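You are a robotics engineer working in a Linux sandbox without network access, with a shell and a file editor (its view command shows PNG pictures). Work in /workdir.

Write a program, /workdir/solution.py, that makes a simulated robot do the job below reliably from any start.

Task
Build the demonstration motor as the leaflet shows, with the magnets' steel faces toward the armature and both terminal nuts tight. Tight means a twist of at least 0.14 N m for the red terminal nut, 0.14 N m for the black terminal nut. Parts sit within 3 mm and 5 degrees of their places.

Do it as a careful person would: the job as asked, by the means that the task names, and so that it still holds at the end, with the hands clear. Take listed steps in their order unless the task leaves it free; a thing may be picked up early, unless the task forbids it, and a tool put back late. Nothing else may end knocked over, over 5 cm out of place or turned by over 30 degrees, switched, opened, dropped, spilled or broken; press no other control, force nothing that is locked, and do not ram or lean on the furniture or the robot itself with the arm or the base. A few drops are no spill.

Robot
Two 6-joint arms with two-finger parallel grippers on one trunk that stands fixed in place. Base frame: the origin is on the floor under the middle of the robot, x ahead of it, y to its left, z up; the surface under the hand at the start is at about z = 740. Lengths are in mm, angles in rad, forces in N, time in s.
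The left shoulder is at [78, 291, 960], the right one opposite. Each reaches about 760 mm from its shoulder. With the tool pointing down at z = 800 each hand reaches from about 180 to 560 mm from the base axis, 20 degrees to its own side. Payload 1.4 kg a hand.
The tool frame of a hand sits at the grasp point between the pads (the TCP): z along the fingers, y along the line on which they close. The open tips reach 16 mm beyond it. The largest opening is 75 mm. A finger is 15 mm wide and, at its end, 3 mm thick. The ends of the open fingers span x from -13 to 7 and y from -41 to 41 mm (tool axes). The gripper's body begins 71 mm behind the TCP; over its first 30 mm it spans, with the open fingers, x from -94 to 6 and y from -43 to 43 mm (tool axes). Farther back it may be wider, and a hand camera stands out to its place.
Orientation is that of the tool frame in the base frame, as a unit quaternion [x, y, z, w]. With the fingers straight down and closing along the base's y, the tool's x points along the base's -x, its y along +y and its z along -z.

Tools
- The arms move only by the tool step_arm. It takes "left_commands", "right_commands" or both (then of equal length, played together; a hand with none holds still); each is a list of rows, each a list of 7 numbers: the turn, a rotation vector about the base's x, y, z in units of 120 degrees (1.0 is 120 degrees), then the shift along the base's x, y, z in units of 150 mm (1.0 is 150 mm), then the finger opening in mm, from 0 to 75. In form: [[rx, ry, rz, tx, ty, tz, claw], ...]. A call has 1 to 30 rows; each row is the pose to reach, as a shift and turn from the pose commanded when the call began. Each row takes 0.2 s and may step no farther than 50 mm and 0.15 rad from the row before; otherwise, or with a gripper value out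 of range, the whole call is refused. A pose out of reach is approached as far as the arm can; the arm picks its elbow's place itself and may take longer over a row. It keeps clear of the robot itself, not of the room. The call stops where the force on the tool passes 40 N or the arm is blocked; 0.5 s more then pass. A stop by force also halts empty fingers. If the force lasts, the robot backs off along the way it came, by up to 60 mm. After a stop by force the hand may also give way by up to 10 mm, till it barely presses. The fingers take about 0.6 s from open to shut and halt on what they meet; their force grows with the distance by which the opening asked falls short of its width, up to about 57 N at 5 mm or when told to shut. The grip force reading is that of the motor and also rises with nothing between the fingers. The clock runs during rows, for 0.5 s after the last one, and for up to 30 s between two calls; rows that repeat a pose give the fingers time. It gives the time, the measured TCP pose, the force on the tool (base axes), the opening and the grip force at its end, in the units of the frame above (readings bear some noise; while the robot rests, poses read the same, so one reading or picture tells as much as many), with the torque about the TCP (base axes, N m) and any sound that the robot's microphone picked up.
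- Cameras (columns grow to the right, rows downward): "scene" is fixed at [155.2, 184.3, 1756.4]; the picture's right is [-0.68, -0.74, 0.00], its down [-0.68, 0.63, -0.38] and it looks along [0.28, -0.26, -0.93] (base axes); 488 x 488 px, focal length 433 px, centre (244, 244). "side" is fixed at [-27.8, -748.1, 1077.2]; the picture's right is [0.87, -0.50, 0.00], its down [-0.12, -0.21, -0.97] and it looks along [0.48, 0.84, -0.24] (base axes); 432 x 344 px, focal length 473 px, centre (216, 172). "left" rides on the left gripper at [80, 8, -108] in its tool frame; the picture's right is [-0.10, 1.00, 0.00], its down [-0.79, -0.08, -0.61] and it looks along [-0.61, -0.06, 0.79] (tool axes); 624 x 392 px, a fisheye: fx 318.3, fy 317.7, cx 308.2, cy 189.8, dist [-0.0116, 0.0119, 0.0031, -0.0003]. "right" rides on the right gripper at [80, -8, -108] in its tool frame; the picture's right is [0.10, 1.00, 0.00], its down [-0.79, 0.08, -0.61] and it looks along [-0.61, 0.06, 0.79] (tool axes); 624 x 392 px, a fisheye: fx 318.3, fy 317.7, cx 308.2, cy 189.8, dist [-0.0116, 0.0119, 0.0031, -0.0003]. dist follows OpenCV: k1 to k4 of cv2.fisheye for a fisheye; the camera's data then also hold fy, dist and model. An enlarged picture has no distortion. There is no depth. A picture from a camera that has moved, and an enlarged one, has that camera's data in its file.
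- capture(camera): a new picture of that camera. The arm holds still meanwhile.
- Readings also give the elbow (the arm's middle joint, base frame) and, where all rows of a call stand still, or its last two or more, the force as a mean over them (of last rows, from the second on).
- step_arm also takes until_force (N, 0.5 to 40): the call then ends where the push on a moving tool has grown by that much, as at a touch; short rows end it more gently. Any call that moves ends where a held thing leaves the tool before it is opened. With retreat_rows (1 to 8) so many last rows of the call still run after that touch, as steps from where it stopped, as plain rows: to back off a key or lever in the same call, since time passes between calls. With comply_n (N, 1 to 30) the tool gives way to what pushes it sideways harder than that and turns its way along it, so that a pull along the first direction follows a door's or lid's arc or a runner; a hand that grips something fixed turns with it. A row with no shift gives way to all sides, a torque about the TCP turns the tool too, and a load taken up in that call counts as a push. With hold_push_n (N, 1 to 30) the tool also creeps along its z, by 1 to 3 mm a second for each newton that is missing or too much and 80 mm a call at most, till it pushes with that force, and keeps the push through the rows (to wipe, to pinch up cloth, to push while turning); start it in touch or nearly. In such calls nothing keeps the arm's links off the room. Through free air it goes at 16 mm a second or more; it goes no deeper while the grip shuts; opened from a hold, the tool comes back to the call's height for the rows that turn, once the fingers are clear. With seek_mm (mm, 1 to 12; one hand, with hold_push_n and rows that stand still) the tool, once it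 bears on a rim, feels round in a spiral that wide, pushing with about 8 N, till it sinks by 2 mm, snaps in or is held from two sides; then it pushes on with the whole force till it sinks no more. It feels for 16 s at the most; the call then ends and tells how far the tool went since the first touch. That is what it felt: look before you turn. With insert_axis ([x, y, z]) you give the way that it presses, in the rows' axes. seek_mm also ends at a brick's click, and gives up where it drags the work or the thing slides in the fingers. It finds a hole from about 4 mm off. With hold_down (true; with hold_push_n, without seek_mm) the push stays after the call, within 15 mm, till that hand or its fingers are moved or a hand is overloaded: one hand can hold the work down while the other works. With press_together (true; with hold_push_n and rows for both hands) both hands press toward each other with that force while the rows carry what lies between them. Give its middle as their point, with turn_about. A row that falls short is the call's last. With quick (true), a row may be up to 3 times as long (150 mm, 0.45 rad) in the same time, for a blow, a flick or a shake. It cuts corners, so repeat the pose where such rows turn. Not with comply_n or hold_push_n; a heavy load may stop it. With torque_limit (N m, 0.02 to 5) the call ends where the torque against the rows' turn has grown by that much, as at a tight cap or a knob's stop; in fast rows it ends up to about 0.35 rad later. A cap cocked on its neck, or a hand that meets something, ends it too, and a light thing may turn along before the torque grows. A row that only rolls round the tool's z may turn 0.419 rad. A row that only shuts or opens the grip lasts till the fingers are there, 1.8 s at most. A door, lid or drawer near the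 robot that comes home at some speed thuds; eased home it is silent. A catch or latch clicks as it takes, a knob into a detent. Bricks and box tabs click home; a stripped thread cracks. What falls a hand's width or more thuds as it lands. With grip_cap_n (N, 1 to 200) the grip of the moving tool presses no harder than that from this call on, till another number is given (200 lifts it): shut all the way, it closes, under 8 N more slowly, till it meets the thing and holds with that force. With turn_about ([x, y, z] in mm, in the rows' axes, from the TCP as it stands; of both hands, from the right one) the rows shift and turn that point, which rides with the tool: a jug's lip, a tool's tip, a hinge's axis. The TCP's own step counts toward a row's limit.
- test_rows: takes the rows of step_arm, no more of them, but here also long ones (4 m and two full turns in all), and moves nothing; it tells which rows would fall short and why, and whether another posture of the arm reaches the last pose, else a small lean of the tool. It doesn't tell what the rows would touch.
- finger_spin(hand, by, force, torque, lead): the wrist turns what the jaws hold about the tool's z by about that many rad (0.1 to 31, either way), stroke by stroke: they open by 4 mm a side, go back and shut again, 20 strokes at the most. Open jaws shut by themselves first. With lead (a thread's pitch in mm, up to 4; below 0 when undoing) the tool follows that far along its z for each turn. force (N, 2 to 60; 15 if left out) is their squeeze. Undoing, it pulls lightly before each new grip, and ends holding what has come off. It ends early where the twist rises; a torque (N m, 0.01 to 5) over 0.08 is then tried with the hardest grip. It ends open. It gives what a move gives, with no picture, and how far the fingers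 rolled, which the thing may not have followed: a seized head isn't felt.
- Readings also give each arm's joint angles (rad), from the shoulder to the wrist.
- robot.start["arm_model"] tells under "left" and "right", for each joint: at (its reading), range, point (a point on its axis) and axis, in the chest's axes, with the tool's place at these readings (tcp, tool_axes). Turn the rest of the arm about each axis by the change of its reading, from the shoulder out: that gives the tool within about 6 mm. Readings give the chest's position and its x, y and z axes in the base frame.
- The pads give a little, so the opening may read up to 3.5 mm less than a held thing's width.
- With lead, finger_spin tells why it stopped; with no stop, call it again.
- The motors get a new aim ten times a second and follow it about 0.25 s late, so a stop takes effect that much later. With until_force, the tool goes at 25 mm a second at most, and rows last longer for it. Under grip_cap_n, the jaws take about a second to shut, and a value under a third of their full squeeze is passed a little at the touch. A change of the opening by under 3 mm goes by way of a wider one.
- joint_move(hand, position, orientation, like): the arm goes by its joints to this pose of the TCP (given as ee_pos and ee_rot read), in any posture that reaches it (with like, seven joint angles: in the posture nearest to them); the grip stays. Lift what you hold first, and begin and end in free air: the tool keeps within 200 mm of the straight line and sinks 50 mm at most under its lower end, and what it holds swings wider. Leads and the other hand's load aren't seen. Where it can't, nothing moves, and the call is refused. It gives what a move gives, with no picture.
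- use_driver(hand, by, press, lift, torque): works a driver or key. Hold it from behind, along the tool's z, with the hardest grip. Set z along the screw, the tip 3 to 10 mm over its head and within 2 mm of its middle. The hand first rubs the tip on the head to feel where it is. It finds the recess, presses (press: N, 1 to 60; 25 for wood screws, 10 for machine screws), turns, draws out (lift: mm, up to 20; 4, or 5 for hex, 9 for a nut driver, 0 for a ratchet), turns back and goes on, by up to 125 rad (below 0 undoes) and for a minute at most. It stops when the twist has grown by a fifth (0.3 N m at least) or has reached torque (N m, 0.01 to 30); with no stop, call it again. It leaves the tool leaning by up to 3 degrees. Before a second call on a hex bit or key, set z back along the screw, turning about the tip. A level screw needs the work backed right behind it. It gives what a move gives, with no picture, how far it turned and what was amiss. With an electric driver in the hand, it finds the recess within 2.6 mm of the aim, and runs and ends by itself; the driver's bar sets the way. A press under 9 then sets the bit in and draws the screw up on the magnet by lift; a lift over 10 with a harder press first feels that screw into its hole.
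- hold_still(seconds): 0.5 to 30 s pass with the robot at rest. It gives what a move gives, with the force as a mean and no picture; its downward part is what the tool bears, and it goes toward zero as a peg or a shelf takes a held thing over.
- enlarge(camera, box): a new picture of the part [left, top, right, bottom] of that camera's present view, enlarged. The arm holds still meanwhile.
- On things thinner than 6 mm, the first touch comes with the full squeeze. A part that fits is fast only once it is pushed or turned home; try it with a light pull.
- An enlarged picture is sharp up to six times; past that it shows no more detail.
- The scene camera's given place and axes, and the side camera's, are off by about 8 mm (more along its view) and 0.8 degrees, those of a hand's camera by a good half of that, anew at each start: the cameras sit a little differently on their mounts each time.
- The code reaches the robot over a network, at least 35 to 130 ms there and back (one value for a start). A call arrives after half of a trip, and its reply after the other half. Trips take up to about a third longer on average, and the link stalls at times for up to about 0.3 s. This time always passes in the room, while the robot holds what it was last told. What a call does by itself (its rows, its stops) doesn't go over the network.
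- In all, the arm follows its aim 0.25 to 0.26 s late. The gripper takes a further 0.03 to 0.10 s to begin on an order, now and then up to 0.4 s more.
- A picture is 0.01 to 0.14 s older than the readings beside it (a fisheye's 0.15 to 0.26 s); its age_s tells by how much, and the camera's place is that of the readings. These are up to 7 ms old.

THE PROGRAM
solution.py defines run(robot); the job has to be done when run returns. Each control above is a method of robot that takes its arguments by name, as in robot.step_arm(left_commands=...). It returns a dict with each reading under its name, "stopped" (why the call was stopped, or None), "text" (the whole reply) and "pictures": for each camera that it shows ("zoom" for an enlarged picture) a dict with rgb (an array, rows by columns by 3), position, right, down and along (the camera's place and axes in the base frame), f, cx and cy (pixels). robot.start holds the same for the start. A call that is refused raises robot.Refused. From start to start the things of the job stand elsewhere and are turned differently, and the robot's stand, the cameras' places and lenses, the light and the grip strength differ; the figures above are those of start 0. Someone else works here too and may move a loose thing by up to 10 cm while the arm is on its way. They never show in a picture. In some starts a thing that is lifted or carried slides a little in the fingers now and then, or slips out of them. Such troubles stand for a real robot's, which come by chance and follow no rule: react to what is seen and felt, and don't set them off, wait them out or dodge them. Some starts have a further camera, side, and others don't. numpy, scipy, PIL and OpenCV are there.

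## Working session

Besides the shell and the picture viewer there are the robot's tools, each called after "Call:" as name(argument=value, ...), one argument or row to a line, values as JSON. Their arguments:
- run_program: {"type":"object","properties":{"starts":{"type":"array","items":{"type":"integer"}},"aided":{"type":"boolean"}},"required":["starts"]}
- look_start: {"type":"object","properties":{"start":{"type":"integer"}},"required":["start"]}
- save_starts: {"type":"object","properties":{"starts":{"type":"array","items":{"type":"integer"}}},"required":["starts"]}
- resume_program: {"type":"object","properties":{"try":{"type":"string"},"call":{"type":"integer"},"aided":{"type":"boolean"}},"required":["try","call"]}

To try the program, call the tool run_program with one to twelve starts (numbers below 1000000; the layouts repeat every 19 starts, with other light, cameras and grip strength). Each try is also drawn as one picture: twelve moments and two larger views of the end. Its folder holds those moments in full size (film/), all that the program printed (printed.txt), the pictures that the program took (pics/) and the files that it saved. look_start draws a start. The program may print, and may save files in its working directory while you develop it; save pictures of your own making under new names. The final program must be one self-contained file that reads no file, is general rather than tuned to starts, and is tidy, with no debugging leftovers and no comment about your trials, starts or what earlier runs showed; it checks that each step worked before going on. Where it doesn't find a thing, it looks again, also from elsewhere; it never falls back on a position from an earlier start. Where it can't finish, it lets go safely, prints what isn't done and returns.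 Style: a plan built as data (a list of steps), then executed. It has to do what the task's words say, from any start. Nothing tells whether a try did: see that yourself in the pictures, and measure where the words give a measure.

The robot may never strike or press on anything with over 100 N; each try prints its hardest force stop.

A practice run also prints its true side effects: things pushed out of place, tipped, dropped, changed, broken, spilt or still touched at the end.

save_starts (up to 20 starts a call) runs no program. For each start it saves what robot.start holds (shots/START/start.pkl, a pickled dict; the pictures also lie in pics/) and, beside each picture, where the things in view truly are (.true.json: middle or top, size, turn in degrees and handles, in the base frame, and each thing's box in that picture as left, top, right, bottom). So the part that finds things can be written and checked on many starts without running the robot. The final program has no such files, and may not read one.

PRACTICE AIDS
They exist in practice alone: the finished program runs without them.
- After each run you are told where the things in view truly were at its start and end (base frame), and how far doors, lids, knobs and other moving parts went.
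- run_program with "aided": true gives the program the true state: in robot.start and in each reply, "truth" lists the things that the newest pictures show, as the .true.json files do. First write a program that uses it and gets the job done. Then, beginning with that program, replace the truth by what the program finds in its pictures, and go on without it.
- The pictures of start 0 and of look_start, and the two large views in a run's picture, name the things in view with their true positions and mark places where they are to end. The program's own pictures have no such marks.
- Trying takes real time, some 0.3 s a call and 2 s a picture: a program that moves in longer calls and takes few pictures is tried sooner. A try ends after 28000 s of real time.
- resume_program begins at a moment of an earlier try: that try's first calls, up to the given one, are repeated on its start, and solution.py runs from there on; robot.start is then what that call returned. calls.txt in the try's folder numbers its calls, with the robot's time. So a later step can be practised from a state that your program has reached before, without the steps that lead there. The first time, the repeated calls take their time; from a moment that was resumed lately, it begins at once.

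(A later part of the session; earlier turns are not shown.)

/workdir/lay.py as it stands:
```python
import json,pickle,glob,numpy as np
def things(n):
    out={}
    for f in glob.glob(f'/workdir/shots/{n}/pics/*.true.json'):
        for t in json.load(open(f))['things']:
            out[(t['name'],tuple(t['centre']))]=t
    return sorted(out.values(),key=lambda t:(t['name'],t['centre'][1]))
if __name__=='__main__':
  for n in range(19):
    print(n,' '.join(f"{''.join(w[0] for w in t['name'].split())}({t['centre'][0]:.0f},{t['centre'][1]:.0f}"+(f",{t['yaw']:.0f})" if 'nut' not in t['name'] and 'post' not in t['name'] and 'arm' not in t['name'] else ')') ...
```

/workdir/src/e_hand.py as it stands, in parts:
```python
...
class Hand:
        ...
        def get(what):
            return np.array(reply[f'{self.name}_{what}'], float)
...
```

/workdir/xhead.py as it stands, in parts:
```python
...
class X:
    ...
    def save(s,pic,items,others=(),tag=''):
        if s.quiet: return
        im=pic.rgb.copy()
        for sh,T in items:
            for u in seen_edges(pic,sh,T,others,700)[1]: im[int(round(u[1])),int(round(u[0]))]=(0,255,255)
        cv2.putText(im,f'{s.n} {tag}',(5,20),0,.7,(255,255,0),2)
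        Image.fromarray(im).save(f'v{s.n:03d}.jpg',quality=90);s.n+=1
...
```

```bash
cd /workdir; cat xhead.py x6.py; cat dev.py vm.py
```

```text
import pickle, time
from PIL import Image
np.set_printoptions(precision=2,suppress=True,linewidth=170)
DEG=np.array([1,1,1,57.3,57.3,57.3])
SH=dict(base=BASE.shape)
class X:
    def __init__(s,robot):
        s.robot=robot;s.est=Estimate();s.h={h:Hand(robot,h,s.est) for h in HANDS};s.n=0;s.on=[];s.quiet=False;s.log=[]
        s.truth=robot.start.get('truth')
    def get(s,name,k=0,z=740):
        t=sorted([t for t in s.truth if t['name']==name],key=lambda t:t['centre'][1])[k];return flat(*t['centre'][:2],np.radians(t['yaw']),z)
    def park(s,h):
        H=s.h[h];H.travel(pose((200,H.side*520,950),tool_rot(H.side*.9)),s.relief())
    def save(s,pic,items,others=(),tag=''):
        if s.quiet: return
        im=pic.rgb.copy()
        for sh,T in items:
            for u in seen_edges(pic,sh,T,others,700)[1]: im[int(round(u[1])),int(round(u[0]))]=(0,255,255)
        cv2.putText(im,f'{s.n} {tag}',(5,20),0,.7,(255,255,0),2)
        Image.fromarray(im).save(f'v{s.n:03d}.jpg',quality=90);s.n+=1
    def newbase(s,T,cov): s.base=s.est.standing(T,cov)
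    def B(s): return s.base(s.est)[0]
    def seebase(s,h,pts=None,extra=(),tag='base',pic=None,learn=True):
        H=s.h[h];eye=H.arm.eye(H.q)
        pic=pic or H.look(apply(s.B(),SH['base'].corners) if pts is None else pts)
        Z,cov=s.est.expect(eye,s.base);oth=H.body()+list(extra)+[(sh,s.B()@T,1.5) for sh,T in s.on]
        rng=np.random.default_rng(0);best=None;T0=pic.T@Z;cov=cov*2+spread((2,2,.3),(.1,.1,1))
        for k in range(10):
            f=fit_edges(pic,SH['base'],T0@nudge(np.linalg.cholesky(cov)@rng.normal(size=6)*(k>0)),cov,oth,T0)
            f=fit_edges(pic,SH['base'],f.T,spread(3,1.5),oth)
            if best is None or f.share>best.share: best=f
            if best.share>.6: break
        d=gap(T0,best.T)
        if not s.quiet: print(' base',h,round(best.share,2),best.count,d*DEG)
        if learn and best.share>.5:
            if d@np.linalg.solve(s.est.expect(eye,s.base)[1]+best.cov,d)>25:
                print('  base moved');s.newbase(s.B(),spread((10,10,.05),(.02,.02,5)))
            s.est.learn(eye,s.base,inv(pic.T)@best.T,best.info)
        s.save(pic,[(SH['base'],best.T)],oth,tag)
        return best,pic
    def calib(s,h):
        H=s.h[h];P=s.B()[:3,3];head=np.arctan2(P[1]-H.chain.foot[1],P[0]-H.chain.foot[0])
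        for yaw,lean,roll in ((0,.25,0),(-1.3,.1,.3),(1.3,.1,-.3),(0.3,-.15,0)):
            rot=tool_rot(head+yaw,lean,roll);look=rot@unit([-.45,0,1.]);
            for back in range(0,200,10):
                T=pose(P-look*265-rot@[80,0,-108]-back*np.array([np.cos(head),np.sin(head),0]),rot)
                if H.arm.room(T)[1]>.08: break
            H.travel(T,s.relief(),75);s.seebase(h)
    def see(s,h,sh,T,others=(),tag='',cov=None):
        H=s.h[h];pic=H.look(apply(T,sh.corners),20);oth=H.body()+list(others)
        f=fit_edges(pic,sh,T,spread((3,3,1.5),(.3,.3,2)) if cov is None else cov,oth)
        print(' see',tag,round(f.share,2),f.count,gap(T,f.T)*DEG);s.save(pic,[(sh,f.T)],oth,tag)
        return f.T
    def setup(s):
        s.newbase(s.get('motor base'),spread((1,1,.05),(.02,.02,1)))
        s.P=dict(post0=(POST,s.get('bearing post',0,744)),post1=(POST,s.get('bearing post',1,744)),arm=(ARMATURE,s.get('armature',0,774)),red=(RED_MAGNET,s.get('red field magnet')),blue=(BLUE_MAGNET,s.get('blue field magnet')),
          h0=(HOLDER,s.get('brush holder',0)),h1=(HOLDER,s.get('brush holder',1)),rnut=(RED_NUT,s.get('red terminal nut')),bnut=(BLACK_NUT,s.get('black terminal nut')))
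        c=(s.P['post0'][1][:3,3]+s.P['post1'][1][:3,3])/2
        s.fix=[(RACK,flat(*c[:2],-np.pi/2)),(CRADLE,lifted(s.P['arm'][1],-34))]
    def relief(s,but=None):
        return Relief(s.fix+[(BASE.shape,s.B())]+[(sh,s.B()@T) for sh,T in s.on]+[(k.shape,T) for n,(k,T) in s.P.items() if n!=but])
    def choose(s,name,goal):
        kind,T=s.P[name];hs=[s.h[h] for h in HANDS];rel=s.relief(name)
        b=grip_costs(hs,kind,s.B()@goal,rel,PLAY_TO_LEAVE)
        if 'nut' in name:
            b[:,1:]=NEVER;b=ndimage.maximum_filter1d(b,7,axis=2,mode='wrap')
        m=next_move(hs,kind,T,s.B()@goal,b,rel)
        print('choose',name,m.hand.name,'final' if m.final else m.target[:3,3],'cost',m.cost.round(2),'z',m.grip[:3,2],m.grip[:3,3],'w',m.width)
        return m
    def fetch(s,name):
        while True:
            kind,T=s.P[name];sh=kind.shape;m=s.choose(name,GOAL[name]);h=m.hand.name;H=m.hand
            if h!=s.last: s.park(s.last);s.last=h
            G=s.pick(h,sh,T,m.grip,m.width+PLAY_TO_TAKE,[(a,b,0) for a,b in s.fix],name);del s.P[name]
            if m.final: return h,G,inv(s.B())@m.target,m.width
            H.travel(lifted(m.target@G,30),s.relief(),load=apply(inv(G),sh.p[::5]));H.descend(m.target@G,(10,-1));s.say('down',h);print('  err',gap(m.target,H.tool@inv(G))*DEG)
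            H.grip(m.width+PLAY_TO_TAKE);H.slide(lifted(H.tool,HOVER));s.P[name]=(kind,s.see(h,sh,m.target,tag='relay'))
    def say(s,tag,h,r=None,text=False):
        H=s.h[h];print(tag,H.tool[:3,3],'op',H.opening,'F',H.force,'M',H.moment,'' if r is None else r['stopped'] or '')
        if text: print('   ',[l for l in r['text'].split('\n') if not l.startswith(('left_','right_','chest','time','truth','left joints','right joints'))])
    def pick(s,h,sh,T,G,op,others=(),tag='',up=35):
        H=s.h[h];H.travel(lifted(T@G,HOVER),s.relief(),op)
        T=s.see(h,sh,T,others,tag);H.descend(T@G,(20,0));s.say('at',h);print('  err',gap(T@G,H.tool)*DEG)
        r=H.grip(0);s.say('shut',h,r);G=inv(T)@H.tool
        r=H.slide(lifted(H.tool,up));s.say('up',h,r)
        return s.inhand(h,sh,G,tag)
    def inhand(s,h,sh,G,tag='',pic=None):
        H=s.h[h];Gi=inv(G);
        cov=carried(spread((1.2,.7,.8),(.5,.5,.5)),Gi)
        T=s.seen=H.tool@Gi
        pic=pic or H.look(apply(T,sh.corners),15);oth=[(a,b@inv(H.tool)@H.tool,c) for a,b,c in H.body()]
        f=fit_edges(pic,sh,T,cov,oth);G2=inv(f.T)@H.tool
        if not s.quiet: print(' held',tag,round(f.share,2),f.count,gap(G,G2)*DEG);s.save(pic,[(sh,f.T)],oth,'held '+tag)
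        return G2
    def hover(s,h,sh,G,goal,up,tag=''):
        H=s.h[h];H.travel(lifted(s.B()@goal@G,HOVER),s.relief(),load=apply(inv(G),sh.p[::5]));H.slide(lifted(s.B()@goal@G,up))
        P=H.tool@inv(G);pic=H.look(np.vstack([apply(P,sh.corners),apply(s.B()@goal,[[x,y,10] for x in(-55,55) for y in(-55,55)])]),5)
        tool=H.tool
        G=s.inhand(h,sh,G,tag,pic)
        f,_=s.seebase(h,extra=[(sh,H.tool@inv(G),2)],pic=pic,tag='hover '+tag)
        B=H.tool@inv(tool)@f.T
        print('  part vs goal',gap(B@goal,H.tool@inv(G))*DEG)
        return G,B
def grasp(p,yaw,lean=0,roll=0): return pose(p,tool_rot(yaw,lean,roll))

GOAL=dict(post0=flat(64,0,0,DECK-12),post1=flat(-64,0,0,DECK-12),arm=flat(0,0,0,DECK+33.8),blue=flat(-22,32,np.pi,DECK-8),red=flat(-22,-32,0,DECK-8),h0=flat(34,-31.85,0,DECK-3),h1=flat(34,31.85,np.pi,DECK-3),rnut=flat(34,-46,0,DECK+10),bnut=flat(34,46,0,DECK+10))
def down(H):
    return [float(v) for v in unit(H.motor(lifted(H.tool,-5))[:3,3]-H.motor(H.tool)[:3,3])]

def relook(x,h,sh,G,goal):
    H=x.h[h];P=H.tool@inv(G);pic=H.look(np.vstack([apply(P,sh.corners),apply(x.B()@goal,[[a,b,10] for a in(-55,55) for b in(-55,55)])]),5)
    G=x.inhand(h,sh,G,'',pic);f,_=x.seebase(h,extra=[(sh,H.tool@inv(G),2)],pic=pic,learn=False)
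    return G,f.T
def run(robot):
    x=X(robot);x.setup();rng=np.random.default_rng(1);out=[]
    for h,o in (('right','left'),('left','right')):
        x.park(o);x.calib(h)
    x.last='left'
    for name,up in (('post1',12),('red',8),('h1',22.5),('bnut',9.5)):
        sh=x.P[name][0].shape;h,G,goal,w=x.fetch(name);H=x.h[h]
        G,B=x.hover(h,sh,G,goal,up+10,name);G0=G
        key=np.array([0,-14.1,0]) if name=='h1' else np.zeros(3)
        c=apply(goal,key)+[0,0,up]
        trim=np.zeros(3)
        def at(dx,dy,dz,tilt=(0,0,0)): return pose(trim)@B@pose((dx,dy,dz))@pose(c,turn(tilt))@pose(-c)@lifted(goal,up)@G
        def where(): return apply(inv(B)@H.tool@inv(G),key)-c
        def go(pts): return H.play([H.motor(at(*p)) for p in pts],free=False)
        def attempt(v,k):
            nonlocal G,B,trim
            tilt=np.zeros(3);off=np.zeros(2);z0=4.
            if v=='tilt':
                s=np.array([1,np.sign(c[1]+1e-3)]);tilt=np.radians([-7*s[1],5*s[0],0]);off=-s*(1.5 if up<13 and name!='bnut' else .8);z0=6.
            H.slide(at(*off,16,tilt));H.slide(at(*off,z0,tilt),step=1.5)
            x.quiet=True;G,B=relook(x,h,sh,G0,goal);x.quiet=False
            a=where();trim=trim-B[:3,:3]@((a-[*off,z0])*[.8,.8,.8])
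            if v=='plain': go([(0,0,z) for z in np.linspace(3.3,-6,20)])
            if v=='dither':
                go([(0,0,z) for z in np.linspace(3.3,-1,7)]+[(3*s*np.cos(s*17),3*s*np.sin(s*17),-1-5*s) for s in np.arange(1,22)/21]+[(0,0,-6)]*2)
            if v=='tilt':
                go([(*off,z,tilt) for z in np.linspace(5,-2,8)]+[(*(off+s*5.5*t),-2-2*t,tilt) for t in np.arange(1,9)/8]+[(*(off+s*5.5),-4-2*t,tilt*(1-t)) for t in np.arange(1,9)/8]+[(*(off+s*5.5)*(1-t),-6,tilt*0) for t in np.arange(1,7)/6])
            b=where();ok=b[2]<-2.2
            print(name,v.ljust(6),'IN ' if ok else '-- ',(a-[*off,z0]).round(1),b.round(1),'G',(gap(G0,G)*DEG).round(1),H.opening)
            if H.opening<3: raise RuntimeError('lost')
            return ok
        for v in ('plain','dither','tilt'):
            for k in range(6): attempt(v,k)
        for k in range(20):
            if attempt('dither',k): break
        go([(0,0,z) for z in np.linspace(-6,-up,12)])
        for dz in (0,-5,-10): go([(0,0,dz-up)]*4);print(' push',dz,where()+[0,0,up],H.force)
        go([(0,0,-up+4)]*3)
        r=H.grip(w+PLAY_TO_LEAVE);x.say('open',h,r)
        r=H.slide(lifted(H.tool,HOVER))
        x.on.append((sh,goal))
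    x.park(x.last)
import sys,pickle,glob,time,os
src=''.join(open(f).read() for f in sorted(glob.glob('/workdir/src/*.py')))
exec(compile(src,'all','exec'),globals())
from PIL import Image
np.set_printoptions(precision=2,suppress=True,linewidth=170)
def draw(pic,items,k=1,others=(),crop=None):
    im=cv2.resize(pic.rgb,None,fx=k,fy=k,interpolation=cv2.INTER_CUBIC)
    for sh,T in items:
        _,uv,n,_=seen_edges(pic,sh,T,others,5000)
        for u in (uv+.5)*k-.5:
            x,y=int(round(u[0])),int(round(u[1]))
            im[y:y+(1 if k<2 else 2),x:x+(1 if k<2 else 2)]=(0,255,255)
    return im
def tile(ims,cols,out='/workdir/pics/m.png',size=None):
    if size: ims=[cv2.resize(i,(size,int(size*i.shape[0]/i.shape[1])),interpolation=cv2.INTER_AREA) for i in ims]
    h=max(i.shape[0] for i in ims);w=max(i.shape[1] for i in ims)
    W=np.zeros((h*((len(ims)+cols-1)//cols),w*cols,3),np.uint8)
    for k,i in enumerate(ims): W[k//cols*h:k//cols*h+i.shape[0],k%cols*w:k%cols*w+i.shape[1]]=i
    Image.fromarray(W).save(out)
def rd(r,h): return pose(r[h+'_ee_pos'],Rotation.from_quat(r[h+'_ee_rot']).as_matrix())
def plot(series,w=300,h=240,title=''):
    im=np.full((h,w,3),255,np.uint8);X=np.concatenate([np.asarray(s[0],float) for s in series]);Y=np.concatenate([np.asarray(s[1],float) for s in series])
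    x0,x1,y0,y1=X.min(),X.max()+1e-9,Y.min(),Y.max()+1e-9
    for s,c in zip(series,[(0,0,255),(255,0,0),(0,150,0),(200,120,0),(160,0,160),(0,160,160),(0,0,0)]):
        P=np.c_[8+(np.asarray(s[0])-x0)/(x1-x0)*(w-16),h-8-(np.asarray(s[1])-y0)/(y1-y0)*(h-30)].astype(np.int32)
        cv2.polylines(im,[P],False,c,1)
        for p in P: cv2.circle(im,tuple(int(v) for v in p),1,c,-1)
    cv2.putText(im,f'{title} x {x0:.1f}..{x1:.1f} y {y0:.2f}..{y1:.2f}',(3,13),0,.4,(0,0,0));cv2.rectangle(im,(0,0),(w-1,h-1),(180,180,180));return im
import sys,glob
from PIL import Image
run=sorted(glob.glob(f'/workdir/runs/{sys.argv[1]}*'))[-1];idx=sys.argv[2:]
fs=sorted(glob.glob(run+'/v*.jpg'))
if idx:
    keep=[]
    for s in idx:
        a=s.split('-');keep+=list(range(int(a[0]),int(a[-1])+1))
    fs=[f for i,f in enumerate(fs) if i in keep]
n=len(fs);cols=1 if n==1 else 2 if n<=4 else 3 if n<=9 else 4 if n<=16 else 6;w=min(500,1200//cols)
W=Image.new('RGB',(cols*w,(n+cols-1)//cols*w))
for k,f in enumerate(fs): W.paste(Image.open(f).resize((w,w),Image.LANCZOS),(k%cols*w,k//cols*w))
W.save('/workdir/pics/m.png');print(run,n)
```

View /workdir/start0/pics/000_scene.png

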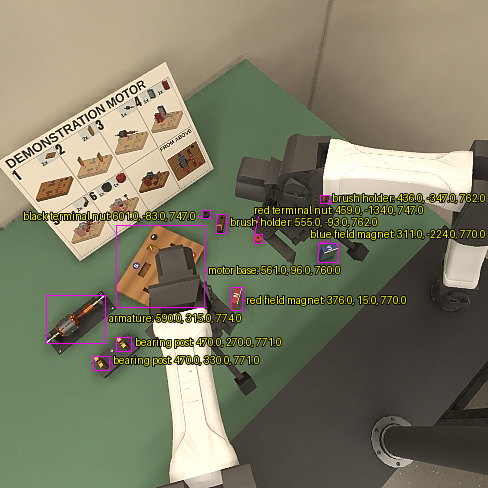

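```bash
cd /workdir; cat x5.py; ls runs; python3 lay.py | head -60; cat shots/0/pics/*scene*.true.json | head -c 2500; nproc; free -g
```

```text
def run(robot):
    x=X(robot);x.setup()
    for h,o in (('right','left'),('left','right')):
        x.park(o);x.calib(h)
    x.last='left'
    for name,up in (('post1',12),('post0',12),('arm',11),('blue',8),('red',8),('h1',23),('h0',23)):
        sh=x.P[name][0].shape;h,G,goal,w=x.fetch(name);H=x.h[h]
        G,B=x.hover(h,sh,G,goal,up+8,name)
        H.settle(lifted(B@goal@G,up+3),.8);print('  start',gap(B@GOAL[name],H.tool@inv(G)@inv(goal)@GOAL[name])*DEG)
        r=H.play([H.aim]*3,hold_push_n=12,seek_mm=3,insert_axis=down(H));x.say('seek',h,r,True);print('  end',gap(B@GOAL[name],H.tool@inv(G)@inv(goal)@GOAL[name])*DEG,r['time'])
        G=x.inhand(h,sh,G,name+' in')
        r=H.grip(w+PLAY_TO_LEAVE);x.say('open',h,r)
        r=H.slide(lifted(H.tool,HOVER));x.say('up',h,r)
        f,pic=x.seebase(h,extra=[(sh,B@goal,2)]);x.see(h,sh,x.B()@goal,[(SH['base'],x.B(),0)]+[(a,x.B()@b,0) for a,b in x.on],'placed')
        x.on.append((sh,goal))
    x.park(x.last)
002_start7
003_start7
004_start7
004_start9
005_start7
006_start7
007_start7
008_start7
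009_start7
009_start9
010_start7
011_start7
012_start7
013_start7
014_start7
0 a(590,315) bp(470,270) bp(470,330) btn(601,-83) bfm(311,-224,67) bh(436,-347,60) bh(555,-93,37) mb(561,96,-69) rfm(376,15,122) rtn(459,-134)
1 a(590,215) bp(470,170) bp(470,230) btn(436,-224) bfm(466,66,-101) bh(520,-409,153) bh(536,-310,-167) mb(482,-54,-1) rfm(407,-412,-117) rtn(514,-206)
2 a(590,165) bp(470,120) bp(470,180) btn(323,-144) bfm(567,-335,-84) bh(397,-344,24) bh(414,64,-166) mb(514,-84,89) rfm(461,-235,81) rtn(517,-286)
3 a(590,115) bp(470,70) bp(470,130) btn(648,-196) bfm(486,-301,-12) bh(553,-396,72) bh(661,-370,-65) mb(499,-150,30) rfm(529,-512,-10) rtn(480,-488)
4 a(590,215) bp(470,170) bp(470,230) btn(566,-109) bfm(636,15,16) bh(343,-332,-165) bh(566,-320,128) mb(480,28,-12) rfm(497,-214,41) rtn(389,-421)
5 a(590,215) bp(470,170) bp(470,230) btn(555,-171) bfm(567,-108,146) bh(457,-177,140) bh(639,28,-117) mb(373,-17,10) rfm(446,-239,-62) rtn(567,-323)
6 a(590,165) bp(470,120) bp(470,180) btn(354,-371) bfm(481,-272,-139) bh(533,-479,-163) bh(550,-235,103) mb(461,-85,13) rfm(617,-196,179) rtn(630,-340)
7 a(640,165) bp(520,120) bp(520,180) btn(474,-136) bfm(396,-314,-153) bh(618,-187,-8) bh(559,-122,11) mb(398,-11,4) rfm(508,-272,-46) rtn(551,-209)
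8 a(590,215) bp(470,170) bp(470,230) btn(551,-299) bfm(565,4,-55) bh(349,-437,-164) bh(541,64,129) mb(413,-43,81) rfm(585,-105,-57) rtn(706,-267)
9 a(640,115) bp(520,70) bp(520,130) btn(620,-236) bfm(674,-393,-142) bh(413,-370,9) bh(673,-308,42) mb(394,-55,-162) rfm(396,-195,51) rtn(546,-343)
10 a(590,315) bp(470,270) bp(470,330) btn(446,-39) bfm(393,-109,12) bh(557,-377,-143) bh(557,-57,-56) mb(357,109,10) rfm(526,111,2) rtn(592,-252)
11 a(590,315) bp(470,270) bp(470,330) btn(538,-254) bfm(738,-256,132) bh(578,-16,65) bh(521,183,-3) mb(429,23,-62) rfm(392,-145,82) rtn(309,-155)
12 a(590,115) bp(470,70) bp(470,130) btn(610,-242) bfm(614,-398,16) bh(293,-432,-145) bh(573,-176,-144) mb(375,-62,-24) rfm(331,-513,46) rtn(362,-228)
13 a(640,265) bp(520,220) bp(520,280) btn(625,23) bfm(391,-302,-32) bh(702,-331,-80) bh(530,-164,35) mb(502,43,-107) rfm(687,-149,33) rtn(469,-132)
14 a(590,315) bp(470,270) bp(470,330) btn(549,-218) bfm(542,-139,-149) bh(303,-100,180) bh(628,-97,41) mb(461,32,67) rfm(597,9,109) rtn(565,-283)
15 a(590,315) bp(470,270) bp(470,330) btn(539,-361) bfm(360,53,83) bh(495,108,77) bh(564,147,-140) mb(542,-58,-132) rfm(667,-318,-112) rtn(539,-249)
16 a(590,215) bp(470,170) bp(470,230) btn(313,-45) bfm(397,-288,-105) bh(605,-315,57) bh(618,-189,123) mb(499,-24,-98) rfm(468,-246,-27) rtn(405,-231)
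17 a(590,215) bp(470,170) bp(470,230) btn(616,-186) bfm(543,37,-68) bh(399,-384,114) bh(535,-191,-19) mb(397,-19,26) rfm(405,-311,69) rtn(652,-306)
18 a(590,315) bp(470,270) bp(470,330) btn(410,-203) bfm(548,-79,70) bh(607,-292,83) bh(442,-85,81) mb(542,89,73) rfm(543,-283,109) rtn(389,140)
{"time_s": 0.0, "things": [{"name": "motor base", "centre": [561.0, 96.0, 760.0], "size": [190.0, 140.0, 41.0], "yaw": -69.0, "tilt": 0, "foot_top_z": [740.0, 781.0], "box": [116, 225, 204, 307]}, {"name": "armature", "centre": [590.0, 315.0, 774.0], "size": [156.0, 40.0, 40.0], "yaw": -90.0, "tilt": 11, "foot_top_z": [751.0, 797.0], "box": [46, 295, 105, 343]}, {"name": "bearing post", "centre": [470.0, 330.0, 771.0], "size": [8.0, 26.0, 54.0], "yaw": -90.0, "tilt": 0, "foot_top_z": [744.0, 798.0], "box": [93, 356, 109, 370]}, {"name": "red field magnet", "centre": [376.0, 15.0, 770.0], "size": [36.0, 16.0, 60.0], "yaw": 122.0, "tilt": 0, "foot_top_z": [740.0, 800.0], "box": [231, 287, 242, 310]}, {"name": "brush holder", "centre": [555.0, -93.0, 762.0], "size": [16.0, 46.0, 44.0], "yaw": 37.0, "tilt": 0, "foot_top_z": [740.0, 784.0], "box": [216, 214, 226, 233]}, {"name": "bearing post", "centre": [470.0, 270.0, 771.0], "size": [8.0, 26.0, 54.0], "yaw": -90.0, "tilt": 0, "foot_top_z": [744.0, 798.0], "box": [116, 337, 131, 351]}, {"name": "blue field magnet", "centre": [311.0, -224.0, 770.0], "size": [36.0, 16.0, 60.0], "yaw": 67.0, "tilt": 0, "foot_top_z": [740.0, 800.0], "box": [318, 243, 338, 262]}, {"name": "brush holder", "centre": [436.0, -347.0, 762.0], "size": [16.0, 46.0, 44.0], "yaw": 60.0, "tilt": 0, "foot_top_z": [740.0, 784.0], "box": [320, 195, 329, 203]}, {"name": "red terminal nut", "centre": [459.0, -134.0, 747.0], "size": [20.0, 20.0, 14.0], "yaw": 143.0, "tilt": 0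, "foot_top_z": [740.0, 754.0], "box": [254, 234, 262, 243]}, {"name": "black terminal nut", "centre": [601.0, -83.0, 747.0], "size": [20.0, 20.0, 14.0], "yaw": -3.0, "tilt": 0, "foot_top_z": [740.0, 754.0], "box": [202, 210, 210, 218]}]}2
               total        used        free      shared  buff/cache   available
Mem:               3           0           3           0           0           3
Swap:              0           0           0
```

```bash
cd /workdir; ls runs/014_start7 | head -20; tail -45 runs/014_start7/printed.txt | cut -c1-170; wc -l runs/014_start7/calls.txt; tail -5 runs/014_start7/calls.txt | cut -c1-200
```

```text
calls.txt
film
film.png
pics
printed.txt
solution.py
v000.jpg
v001.jpg
v002.jpg
v003.jpg
v004.jpg
v005.jpg
v006.jpg
v007.jpg
v008.jpg
v009.jpg
v010.jpg
v011.jpg
v012.jpg
v013.jpg
  err [ 1.57 -0.53  0.22  0.45 -0.03 -0.09]
shut [340.36 129.82 761.91] op 18.3 F [0.8 0.  1.9] M [ 0.    0.02 -0.01] 
up [339.78 130.23 794.97] op 18.3 F [-0.2 -0.7 -1.3] M [-0.03 -0.05  0.02] 
 held bnut 0.57 53 [ 0.16  0.02 -1.47 -0.02  0.07 -0.  ]
 held bnut 0.82 52 [ 0.71  0.09 -0.9   0.03 -0.17 -0.  ]
 base left 0.91 302 [-0.39 -1.59 -0.94  0.13 -0.07 -0.33]
  part vs goal [ 3.64 -2.26 23.06 -0.05  0.41  0.67]
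bnut plain  IN  [ 0.3 -0.2  3.5] [-0.8  0.3 -3.7] G [-0.1 -0.2 -0.4  0.  -0.1  0. ] 18.3
bnut plain  IN  [ 0.3 -1.8 -1.4] [-0.3  0.8 -3.6] G [-0.1 -0.2 -0.5  0.   0.1  0. ] 18.3
RESYNC [ 2.17  2.11 11.58]
bnut plain  --  [ 0.3 -0.9  6.5] [1.2 1.5 0.4] G [ 0.  -0.2 -0.6 -0.1 -0.2  0. ] 18.3
RESYNC [ -2.4   -2.45 -16.3 ]
bnut plain  --  [2.7 1.2 9.5] [ 0.6  0.2 -1.3] G [ 0.1 -0.1 -0.8  0.1 -0.1  0. ] 18.3
RESYNC [ -1.23  -0.18 -10.22]
bnut plain  --  [-0.8  3.1 -3.3] [-0.3  1.1 -1.1] G [-0.  -0.2 -0.5  0.  -0.3  0. ] 18.3
bnut plain  IN  [-0.6 -0.1 -7.9] [-0.5 -0.1 -4.2] G [ 0.1 -0.1 -0.7  0.1 -0.2  0. ] 18.3
RESYNC [-1.03  1.39 13.1 ]
bnut dither IN  [-0.7 -0.1 -7.8] [-1.1  0.8 -4.4] G [ 0.  -0.1 -0.6  0.1 -0.1  0. ] 18.3
RESYNC [ 2.36  3.84 15.19]
bnut dither --  [-1.2 -0.1 -7.3] [ 3.5 -4.3 15.1] G [-0.4 -0.2 -0.2  0.   0.1  0. ] 18.2
RESYNC [ -0.88  -1.3  -12.05]
bnut dither --  [ 0.6 -3.9 24.2] [-0.6 -3.6 -0.9] G [ 0.2 -0.1 -1.3  0.1  0.4 -0. ] 18.2
bnut dither --  [-1.3 -3.8 -3.3] [-0.4 -2.7  0.3] G [-0.3 -0.2 -0.6 -0.   0.2  0. ] 18.2
RESYNC [ 2.59 -6.25 -7.83]
bnut dither --  [-0.8 -3.2 -2.4] [ 0.6 -0.5  0.1] G [-0.5 -0.2 -0.3 -0.   0.1  0. ] 18.2
bnut dither IN  [ 0.1  9.  -7.2] [ 1.6  5.3 -3.6] G [-0.3 -0.2 -0.6 -0.   0.3  0. ] 18.2
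RESYNC [-2.29  5.66  9.18]
bnut tilt   IN  [ 1.5  0.9 -1.1] [ 4.8  1.6 -3.6] G [-0.2 -0.2 -0.7  0.1  0.4  0. ] 18.2
bnut tilt   IN  [ 0.8 -2.5  5.4] [-1.3  0.4 -3.9] G [ 0.  -0.2 -1.   0.1  0.2  0. ] 18.3
RESYNC [-4.33  8.03 11.09]
bnut tilt   --  [-2.1  0.3 -7.6] [0.6 3.2 1. ] G [-1.8 -0.3  0.7  0.1  0.5  0. ] 18.3
bnut tilt   --  [ 1.3 21.5  2.6] [ 5.  -8.8 -0.4] G [-2.  -0.3  0.7 -0.   0.3  0. ] 18.3
RESYNC [  4.88  -9.57 -11.18]
bnut tilt   IN  [ -6.2 -12.6   4.6] [10.1 -3.2 -7.8] G [-0.1 -0.1 -1.6  0.2  0.   0. ] 18.3
bnut tilt   --  [ 6.5 -5.5  1.6] [ 3.6 -0.8 -0.6] G [ 0.1 -0.2 -1.8  0.1 -0.1  0. ] 18.3
bnut dither --  [ 2.   0.7 -1.9] [-0.4 -3.7  0. ] G [-0.3 -0.1 -1.3  0.2  0.1  0. ] 18.3
bnut dither --  [-1.3 -4.   1. ] [ 1.2 -1.9  0.3] G [-0.5 -0.2 -1.   0.3  0.   0. ] 18.3
bnut dither --  [-2.3 -0.3 -0.4] [ 3.1 -1.2  0.5] G [-0.5 -0.2 -1.1  0.3  0.   0. ] 18.2
bnut dither --  [ 1.6  0.6 -1.6] [ 2.1 -0.8  0. ] G [-0.2 -0.2 -1.4  0.2  0.1  0. ] 18.2
bnut dither --  [0.9 0.9 0.9] [ 2.2 -1.9  0.1] G [-0.3 -0.2 -1.3  0.3  0.   0. ] 18.2
bnut dither IN  [ 0.7 -0.9  2.2] [-1.  -0.2 -4. ] G [-0.2 -0.2 -1.3  0.1 -0.2  0. ] 18.2
 push 0 [-0.63  0.    5.41] [ 1.5 -0.9  3.3]
 push -5 [-0.52  0.1   5.12] [ 0.  -0.2  3.9]
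 push -10 [-0.2   0.27  4.82] [-0.4 -0.2  6.4]
open [433.92  33.57 799.15] op 28.5 F [0.2 0.2 0.7] M [-0.01  0.05 -0.03] 
441 runs/014_start7/calls.txt
437 1023.5 s step_arm
438 1024.6 s step_arm
439 1026.2 s step_arm
440 1027.7 s step_arm
441 1032.3 s step_arm
```

```bash
cd /workdir; tail -12 runs/014_start7/calls.txt; cat > solution.py <<'E'
import numpy as np
from PIL import Image
def show(tag,r):
    print(tag,[l for l in r['text'].split('\n') if not l.startswith(('right_','chest','truth','right j','left_elbow'))])
    for t in r.get('truth',[]):
        if 'black' in t['name'] or 'base' in t['name']: print('   ',{k:t[k] for k in t if k not in('box','size')})
def run(robot):
    print(list(robot.start.keys()))
    show('start',robot.start)
    for k in range(6):
        r=robot.finger_spin(hand='left',by=12,force=15,torque=0.2,lead=0.8);show('spin',r)
        r=robot.enlarge(camera='left',box=[220,170,420,370]);show('pic',r)
        Image.fromarray(r['pictures']['zoom']['rgb']).save(f'v{k:03d}.jpg')
E
```

```text
430 1006.9 s step_arm
431 1009.6 s step_arm
432 1009.7 s enlarge
433 1016.4 s step_arm
434 1019.4 s step_arm
435 1020.7 s step_arm
436 1022.1 s step_arm
437 1023.5 s step_arm
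438 1024.6 s step_arm
439 1026.2 s step_arm
440 1027.7 s step_arm
441 1032.3 s step_arm
```

Call:
resume_program(
  try="014_start7",
  call=438,
  aided=true,
)

```text
start 7: the program ran to its end; ended at 1207 s after 12 calls; force stops 0; side effects: dm base is still touched; picture: runs/015_start7/film.png
truly, at the start (base frame, mm): motor base middle [398.0, -11.0, 760.0], turned 4.0 degrees; armature middle [640.0, 165.0, 774.0], turned -90.0 degrees; bearing post middle [520.0, 180.0, 771.0], turned -90.0 degrees; red field magnet middle [508.0, -272.0, 770.0], turned -46.0 degrees; brush holder middle [618.0, -187.0, 762.0], turned -8.0 degrees; bearing post middle [520.0, 120.0, 771.0], turned -90.0 degrees; blue field magnet middle [396.0, -314.0, 770.0], turned -153.0 degrees; brush holder middle [559.0, -122.0, 762.0], turned 11.0 degrees; red terminal nut middle [551.0, -209.0, 747.0], turned 174.0 degrees; black terminal nut middle [474.0, -136.0, 747.0], turned -135.0 degrees
truly, at the end (base frame, mm): motor base middle [389.0, -18.0, 760.0], turned -18.0 degrees; armature middle [640.0, 165.0, 774.0], turned -90.0 degrees; bearing post middle [328.0, 3.0, 777.0], turned 161.0 degrees; red field magnet middle [357.0, -41.0, 783.0], turned -19.0 degrees; brush holder middle [618.0, -187.0, 762.0], turned -8.0 degrees; bearing post middle [520.0, 120.0, 771.0], turned -90.0 degrees; blue field magnet middle [396.0, -314.0, 770.0], turned -153.0 degrees; brush holder middle [431.0, 2.0, 781.0], turned 160.0 degrees; red terminal nut middle [551.0, -209.0, 747.0], turned 174.0 degrees; black terminal nut middle [435.0, 15.0, 783.0], turned -76.0 degrees; leaflet middle [845.0, -71.0, 873.0], turned -90.0 degrees
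 0.85, 0.0, 1.332, 0.934, 1.524, -1.848]', 'fingers rolled: 0.0', 'strokes: 0', 'stopped: the jaws are shut, and hold nothing']
    {'name': 'motor base', 'centre': [392.0, -16.0, 760.0], 'yaw': -15.0, 'tilt': 0, 'foot_top_z': [740.0, 781.0]}
    {'name': 'black terminal nut', 'centre': [437.0, 20.0, 783.0], 'yaw': -76.0, 'tilt': 0, 'foot_top_z': [776.0, 790.0]}
pic ['2.66 times; it has an f, cx and cy of its own']
    {'name': 'motor base', 'centre': [392.0, -16.0, 760.0], 'yaw': -15.0, 'tilt': 0, 'foot_top_z': [740.0, 781.0]}
    {'name': 'black terminal nut', 'centre': [437.0, 20.0, 783.0], 'yaw': -76.0, 'tilt': 0, 'foot_top_z': [776.0, 790.0]}
spin ['time: 1144.0', 'left_ee_pos: [438.9, 17.8, 801.0]', 'left_ee_rot: [0.953, 0.302, -0.017, 0.016]', 'left_force: [-1.3, -1.3, -0.1]', 'left_mean force: [-1.91, -0.62, 0.27]', 'left_moment: [0.14, 0.11, 0.3]', 'left_opening: 29.9', 'left_grasp_force: 13.5', 'left_joint angles: [0.714, 0.867, 0.0, 1.299, 0.965, 1.525, -1.815]', 'fingers rolled: 0.0', 'strokes: 0', 'stopped: the jaws are shut, and hold nothing']
    {'name': 'motor base', 'centre': [390.0, -16.0, 760.0], 'yaw': -16.0, 'tilt': 0, 'foot_top_z': [740.0, 781.0]}
    {'name': 'black terminal nut', 'centre': [436.0, 18.0, 783.0], 'yaw': -73.0, 'tilt': 0, 'foot_top_z': [776.0, 790.0]}
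pic ['2.66 times; it has an f, cx and cy of its own']
    {'name': 'motor base', 'centre': [390.0, -16.0, 760.0], 'yaw': -16.0, 'tilt': 0, 'foot_top_z': [740.0, 781.0]}
    {'name': 'black terminal nut', 'centre': [436.0, 18.0, 783.0], 'yaw': -73.0, 'tilt': 0, 'foot_top_z': [776.0, 790.0]}
spin ['time: 1207.1', 'left_ee_pos: [441.3, 12.1, 780.7]', 'left_ee_rot: [0.979, 0.203, -0.004, 0.011]', 'left_force: [0.0, -0.5, 1.4]', 'left_mean force: [-0.08, -0.48, 0.92]', 'left_moment: [-0.02, -0.02, 0.12]', 'left_opening: 74.9', 'left_grasp_force: 0.0', 'left_joint angles: [0.724, 0.89, 0.0, 1.349, 0.89, 1.552, -2.011]', 'fingers rolled: 0.052', 'strokes: 3']
    {'name': 'motor base', 'centre': [389.0, -18.0, 760.0], 'yaw': -18.0, 'tilt': 0, 'foot_top_z': [740.0, 781.0]}
    {'name': 'black terminal nut', 'centre': [435.0, 15.0, 783.0], 'yaw': -76.0, 'tilt': 0, 'foot_top_z': [776.0, 790.0]}
pic ['2.66 times; it has an f, cx and cy of its own']
    {'name': 'motor base', 'centre': [389.0, -18.0, 760.0], 'yaw': -18.0, 'tilt': 0, 'foot_top_z': [740.0, 781.0]}
    {'name': 'black terminal nut', 'centre': [435.0, 15.0, 783.0], 'yaw': -76.0, 'tilt': 0, 'foot_top_z': [776.0, 790.0]}
```

```bash
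cd /workdir; grep -v "^pic" runs/015_start7/printed.txt | cut -c1-520 | head -16; python3 vm.py 015; tail -14 runs/015_start7/calls.txt
```

```text
['stopped', 'text', 'time', 'left_ee_pos', 'left_ee_rot', 'left_force', 'left_mean force', 'left_moment', 'left_opening', 'left_grasp_force', 'left_joint angles', 'left_elbow', 'right_ee_pos', 'right_ee_rot', 'right_force', 'right_mean force', 'right_moment', 'right_opening', 'right_grasp_force', 'right_joint angles', 'right_elbow', "left joints allow a turn about the tool's z of", 'chest position', 'chest axes', 'truth', 'pictures', 'arm_model']
start ['time: 1024.6', 'left_ee_pos: [433.6, 28.1, 802.8]', 'left_ee_rot: [-0.202, 0.979, -0.022, 0.008]', 'left_force: [-0.9, -0.5, 0.5]', 'left_mean force: [-1.24, 0.54, -1.01]', 'left_moment: [-0.03, -0.05, 0.01]', 'left_opening: 18.4', 'left_grasp_force: 54.2', 'left_joint angles: [0.543, 0.944, 0.0, 1.154, 1.0, 1.55, 0.951]', "left joints allow a turn about the tool's z of: [3.142, -1.047]"]
    {'name': 'motor base', 'centre': [405.0, -15.0, 760.0], 'yaw': 4.0, 'tilt': 0, 'foot_top_z': [740.0, 781.0]}
    {'name': 'black terminal nut', 'centre': [435.0, 34.0, 784.0], 'yaw': 93.0, 'tilt': 0, 'foot_top_z': [777.0, 791.0]}
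spin ['time: 1075.2', 'left_ee_pos: [438.4, 27.6, 801.5]', 'left_ee_rot: [0.915, 0.401, 0.011, 0.036]', 'left_force: [2.6, -2.6, 1.0]', 'left_mean force: [0.35, -0.02, 1.3]', 'left_moment: [-0.03, 0.09, 0.2]', 'left_opening: 37.6', 'left_grasp_force: 9.5', 'left_joint angles: [0.714, 0.82, 0.0, 1.393, 0.853, 1.56, -1.6]', 'fingers rolled: 2.793', 'strokes: 2', 'stopped: the grip shut on nothing']
    {'name': 'motor base', 'centre': [405.0, -15.0, 760.0], 'yaw': 4.0, 'tilt': 0, 'foot_top_z': [740.0, 781.0]}
    {'name': 'black terminal nut', 'centre': [435.0, 33.0, 783.0], 'yaw': -64.0, 'tilt': 0, 'foot_top_z': [776.0, 790.0]}
    {'name': 'motor base', 'centre': [405.0, -15.0, 760.0], 'yaw': 4.0, 'tilt': 0, 'foot_top_z': [740.0, 781.0]}
    {'name': 'black terminal nut', 'centre': [435.0, 33.0, 783.0], 'yaw': -64.0, 'tilt': 0, 'foot_top_z': [776.0, 790.0]}
spin ['time: 1137.6', 'left_ee_pos: [443.0, 20.9, 801.4]', 'left_ee_rot: [0.967, 0.251, 0.002, 0.03]', 'left_force: [-1.0, -0.4, 1.2]', 'left_mean force: [-0.33, -0.45, 0.86]', 'left_moment: [-0.03, 0.09, 0.18]', 'left_opening: 37.1', 'left_grasp_force: 12.8', 'left_joint angles: [0.707, 0.817, 0.0, 1.396, 0.876, 1.541, -1.925]', 'fingers rolled: 0.524', 'strokes: 1', 'stopped: the grip shut on nothing']
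    {'name': 'motor base', 'centre': [395.0, -13.0, 760.0], 'yaw': -12.0, 'tilt': 0, 'foot_top_z': [740.0, 781.0]}
    {'name': 'black terminal nut', 'centre': [438.0, 25.0, 783.0], 'yaw': -87.0, 'tilt': 0, 'foot_top_z': [776.0, 790.0]}
    {'name': 'motor base', 'centre': [395.0, -13.0, 760.0], 'yaw': -12.0, 'tilt': 0, 'foot_top_z': [740.0, 781.0]}
    {'name': 'black terminal nut', 'centre': [438.0, 25.0, 783.0], 'yaw': -87.0, 'tilt': 0, 'foot_top_z': [776.0, 790.0]}
spin ['time: 1139.7', 'left_ee_pos: [440.6, 18.7, 801.4]', 'left_ee_rot: [0.961, 0.274, -0.009, 0.028]', 'left_force: [-0.7, 0.0, 1.9]', 'left_mean force: [-2.11, 0.39, 0.76]', 'left_moment: [0.07, 0.17, 0.25]', 'left_opening: 33.2', 'left_grasp_force: 14.9', 'left_joint angles: [0.709, 0.838, 0.0, 1.354, 0.915, 1.524, -1.876]', 'fingers rolled: 0.0', 'strokes: 0', 'stopped: the jaws are shut, and hold nothing']
    {'name': 'motor base', 'centre': [393.0, -15.0, 760.0], 'yaw': -14.0, 'tilt': 0, 'foot_top_z': [740.0, 781.0]}
/workdir/runs/015_start7 6
437 1023.5 s step_arm
438 1024.6 s step_arm
439 1075.2 s finger_spin
440 1075.3 s enlarge
441 1137.6 s finger_spin
442 1137.6 s enlarge
443 1139.7 s finger_spin
444 1139.8 s enlarge
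445 1141.8 s finger_spin
446 1141.9 s enlarge
447 1144.0 s finger_spin
448 1144.0 s enlarge
449 1207.1 s finger_spin
450 1207.2 s enlarge
```

View /workdir/pics/m.png

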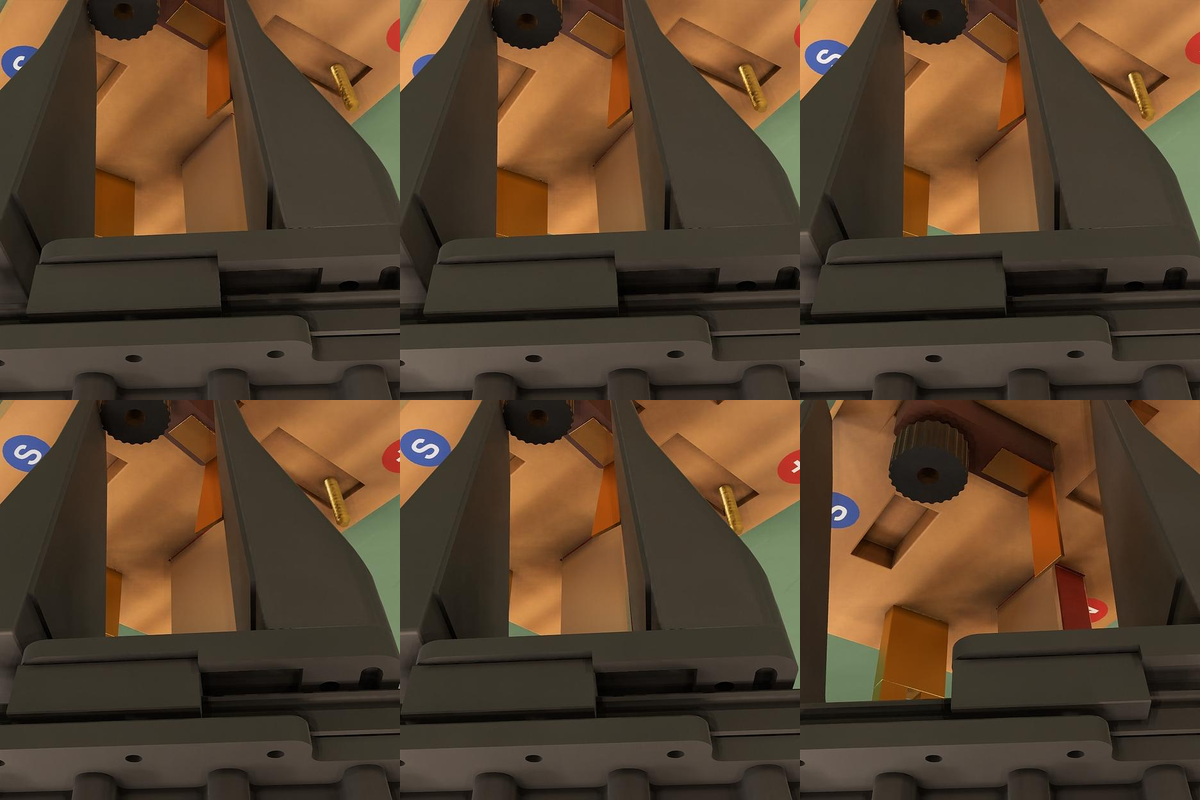

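```bash
cd /workdir; cat > solution.py <<'E'
import numpy as np
from scipy.spatial.transform import Rotation as R
from PIL import Image
np.set_printoptions(precision=2,suppress=True,linewidth=170)
def tr(r):
    return [(t['centre'],t['yaw']) for t in r.get('truth',[]) if 'black' in t['name'] or 'base' in t['name']]
def run(robot):
    r=robot.start
    z=R.from_quat(r['left_ee_rot']).as_matrix()[:,2]
    def rows(angles,claws,dz=0): return [[*map(float,z*a/np.radians(120)),*map(float,z*dz/150),float(c)] for a,c in zip(angles,claws)]
    at=0.;q0=r['left_joint angles'][6]
    r=robot.step_arm(left_commands=rows([0,0],[18,18]),grip_cap_n=25)
    for k in range(40):
        b=-0.9-at
        r=robot.step_arm(left_commands=rows([0,0,b/4,b/2,b*.75,b,b,b,b,b],[27]*7+[0]*3,.15));at=-0.9
        o=r['left_opening'];qa=r['left_joint angles'][6];ma=r['left_moment'][2]
        r=robot.step_arm(left_commands=rows(list(np.arange(1,9)*.2)+[1.6]*2,[0]*10),torque_limit=0.25)
        st=r['stopped'];qb=r['left_joint angles'][6]
        at=(q0-qb) if st else .7
        print(k,'op',o,'q',qa,qb,'Mz',ma,r['left_moment'][2],r['left_ee_pos'],r['left_force'],st or '',[l for l in r['text'].split('\n') if not l.startswith(('right_','chest','truth','right j','left','time'))])
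        if k%2==1 or st:
            p=robot.enlarge(camera='left',box=[220,100,420,300]);print('    ',tr(p))
            Image.fromarray(p['pictures']['zoom']['rgb']).save(f'v{k:03d}.jpg')
        if st and k>2:
            n=globals().setdefault('N',[]);n.append(1)
            if len(n)>2: break
E
```

```text
(no output)
```

Call:
resume_program(
  try="014_start7",
  call=438,
  aided=true,
)

```text
start 7: the program ran to its end; ended at 1198 s after 73 calls; force stops 0; side effects: none; picture: runs/016_start7/film.png
truly, at the start (base frame, mm): motor base middle [398.0, -11.0, 760.0], turned 4.0 degrees; armature middle [640.0, 165.0, 774.0], turned -90.0 degrees; bearing post middle [520.0, 180.0, 771.0], turned -90.0 degrees; red field magnet middle [508.0, -272.0, 770.0], turned -46.0 degrees; brush holder middle [618.0, -187.0, 762.0], turned -8.0 degrees; bearing post middle [520.0, 120.0, 771.0], turned -90.0 degrees; blue field magnet middle [396.0, -314.0, 770.0], turned -153.0 degrees; brush holder middle [559.0, -122.0, 762.0], turned 11.0 degrees; red terminal nut middle [551.0, -209.0, 747.0], turned 174.0 degrees; black terminal nut middle [474.0, -136.0, 747.0], turned -135.0 degrees
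truly, at the end (base frame, mm): motor base middle [404.0, -10.0, 760.0], turned 6.0 degrees; armature middle [640.0, 165.0, 774.0], turned -90.0 degrees; bearing post middle [340.0, -17.0, 777.0], turned -174.0 degrees; red field magnet middle [385.0, -44.0, 783.0], turned 6.0 degrees; brush holder middle [618.0, -187.0, 762.0], turned -8.0 degrees; bearing post middle [520.0, 120.0, 771.0], turned -90.0 degrees; blue field magnet middle [396.0, -314.0, 770.0], turned -153.0 degrees; brush holder middle [434.0, 24.0, 781.0], turned -174.0 degrees; red terminal nut middle [551.0, -209.0, 747.0], turned 174.0 degrees; black terminal nut middle [433.0, 39.0, 779.0], turned 59.0 degrees; leaflet middle [845.0, -71.0, 873.0], turned -90.0 degrees
0.312 Mz 0.03 0.02 [424.7, 34.7, 792.3] [-2.6, -0.3, 0.0]  []
     [([402.0, -12.0, 760.0], 6.0), ([431.0, 37.0, 781.0], -96.0)]
14 op 18.8 q 1.836 0.318 Mz 0.02 0.02 [425.2, 34.3, 793.5] [-2.9, 1.2, 0.3]  []
15 op 18.8 q 1.838 0.314 Mz 0.05 0.02 [424.7, 34.2, 792.3] [-2.5, 1.3, -0.4]  []
     [([402.0, -12.0, 760.0], 6.0), ([431.0, 37.0, 781.0], 87.0)]
16 op 18.8 q 1.84 0.316 Mz 0.01 0.04 [424.3, 34.4, 791.8] [-2.8, -0.1, -0.2]  []
17 op 18.9 q 1.838 0.311 Mz -0.01 0.07 [425.7, 35.3, 791.1] [-6.1, 3.6, 0.2]  []
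     [([402.0, -12.0, 760.0], 6.0), ([431.0, 38.0, 780.0], -93.0)]
18 op 18.8 q 1.838 0.314 Mz 0.01 0.02 [423.9, 34.6, 791.8] [-3.8, 1.6, 0.1]  []
19 op 18.9 q 1.84 0.312 Mz 0.03 0.05 [423.8, 34.6, 791.9] [-4.1, 3.0, -0.3]  []
     [([402.0, -12.0, 760.0], 6.0), ([431.0, 38.0, 780.0], 90.0)]
20 op 19.3 q 1.836 0.311 Mz 0.01 0.03 [425.4, 34.5, 792.1] [-2.6, 2.7, -0.7]  []
21 op 19.4 q 1.836 0.316 Mz -0.03 0.0 [425.7, 33.5, 791.6] [-3.1, 1.3, 0.1]  []
     [([402.0, -12.0, 760.0], 6.0), ([431.0, 38.0, 779.0], -80.0)]
22 op 19.4 q 1.833 0.309 Mz -0.04 -0.03 [424.9, 33.9, 791.7] [-3.1, 2.4, 0.3]  []
23 op 19.4 q 1.834 0.314 Mz 0.0 0.04 [425.3, 34.4, 792.3] [-2.6, 1.7, -0.9]  []
     [([402.0, -12.0, 760.0], 6.0), ([431.0, 38.0, 779.0], 104.0)]
24 op 19.3 q 1.836 0.915 Mz -0.03 -0.07 [428.9, 29.7, 792.2] [2.0, 0.3, 0.7] stopped in row 6 (left hand): the torque grew by the amount asked; the commanded pose is now the measured one ['stopped in row 6 (left hand): the torque grew by the amount asked; the commanded pose is now the measured one']
     [([403.0, -12.0, 760.0], 5.0), ([433.0, 37.0, 779.0], 63.0)]
25 op 18.8 q 1.826 0.333 Mz 0.02 0.16 [423.2, 33.7, 790.2] [-1.4, 0.6, -0.6]  []
     [([404.0, -12.0, 760.0], 5.0), ([433.0, 37.0, 779.0], 61.0)]
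26 op 18.6 q 1.829 1.604 Mz 0.03 -0.02 [427.2, 20.8, 791.5] [2.4, -0.9, 1.5] stopped in row 3 (left hand): the torque grew by the amount asked; the commanded pose is now the measured one ['stopped in row 3 (left hand): the torque grew by the amount asked; the commanded pose is now the measured one']
     [([404.0, -11.0, 760.0], 6.0), ([433.0, 38.0, 779.0], 59.0)]
27 op 17.2 q 1.866 1.203 Mz 0.0 0.0 [410.6, 22.0, 792.5] [2.5, -1.0, -0.3] stopped in row 4 (left hand): the held thing left the tool; the commanded pose is now the measured one ['stopped in row 4 (left hand): the held thing left the tool; the commanded pose is now the measured one']
     [([404.0, -10.0, 760.0], 6.0), ([433.0, 39.0, 779.0], 59.0)]
```

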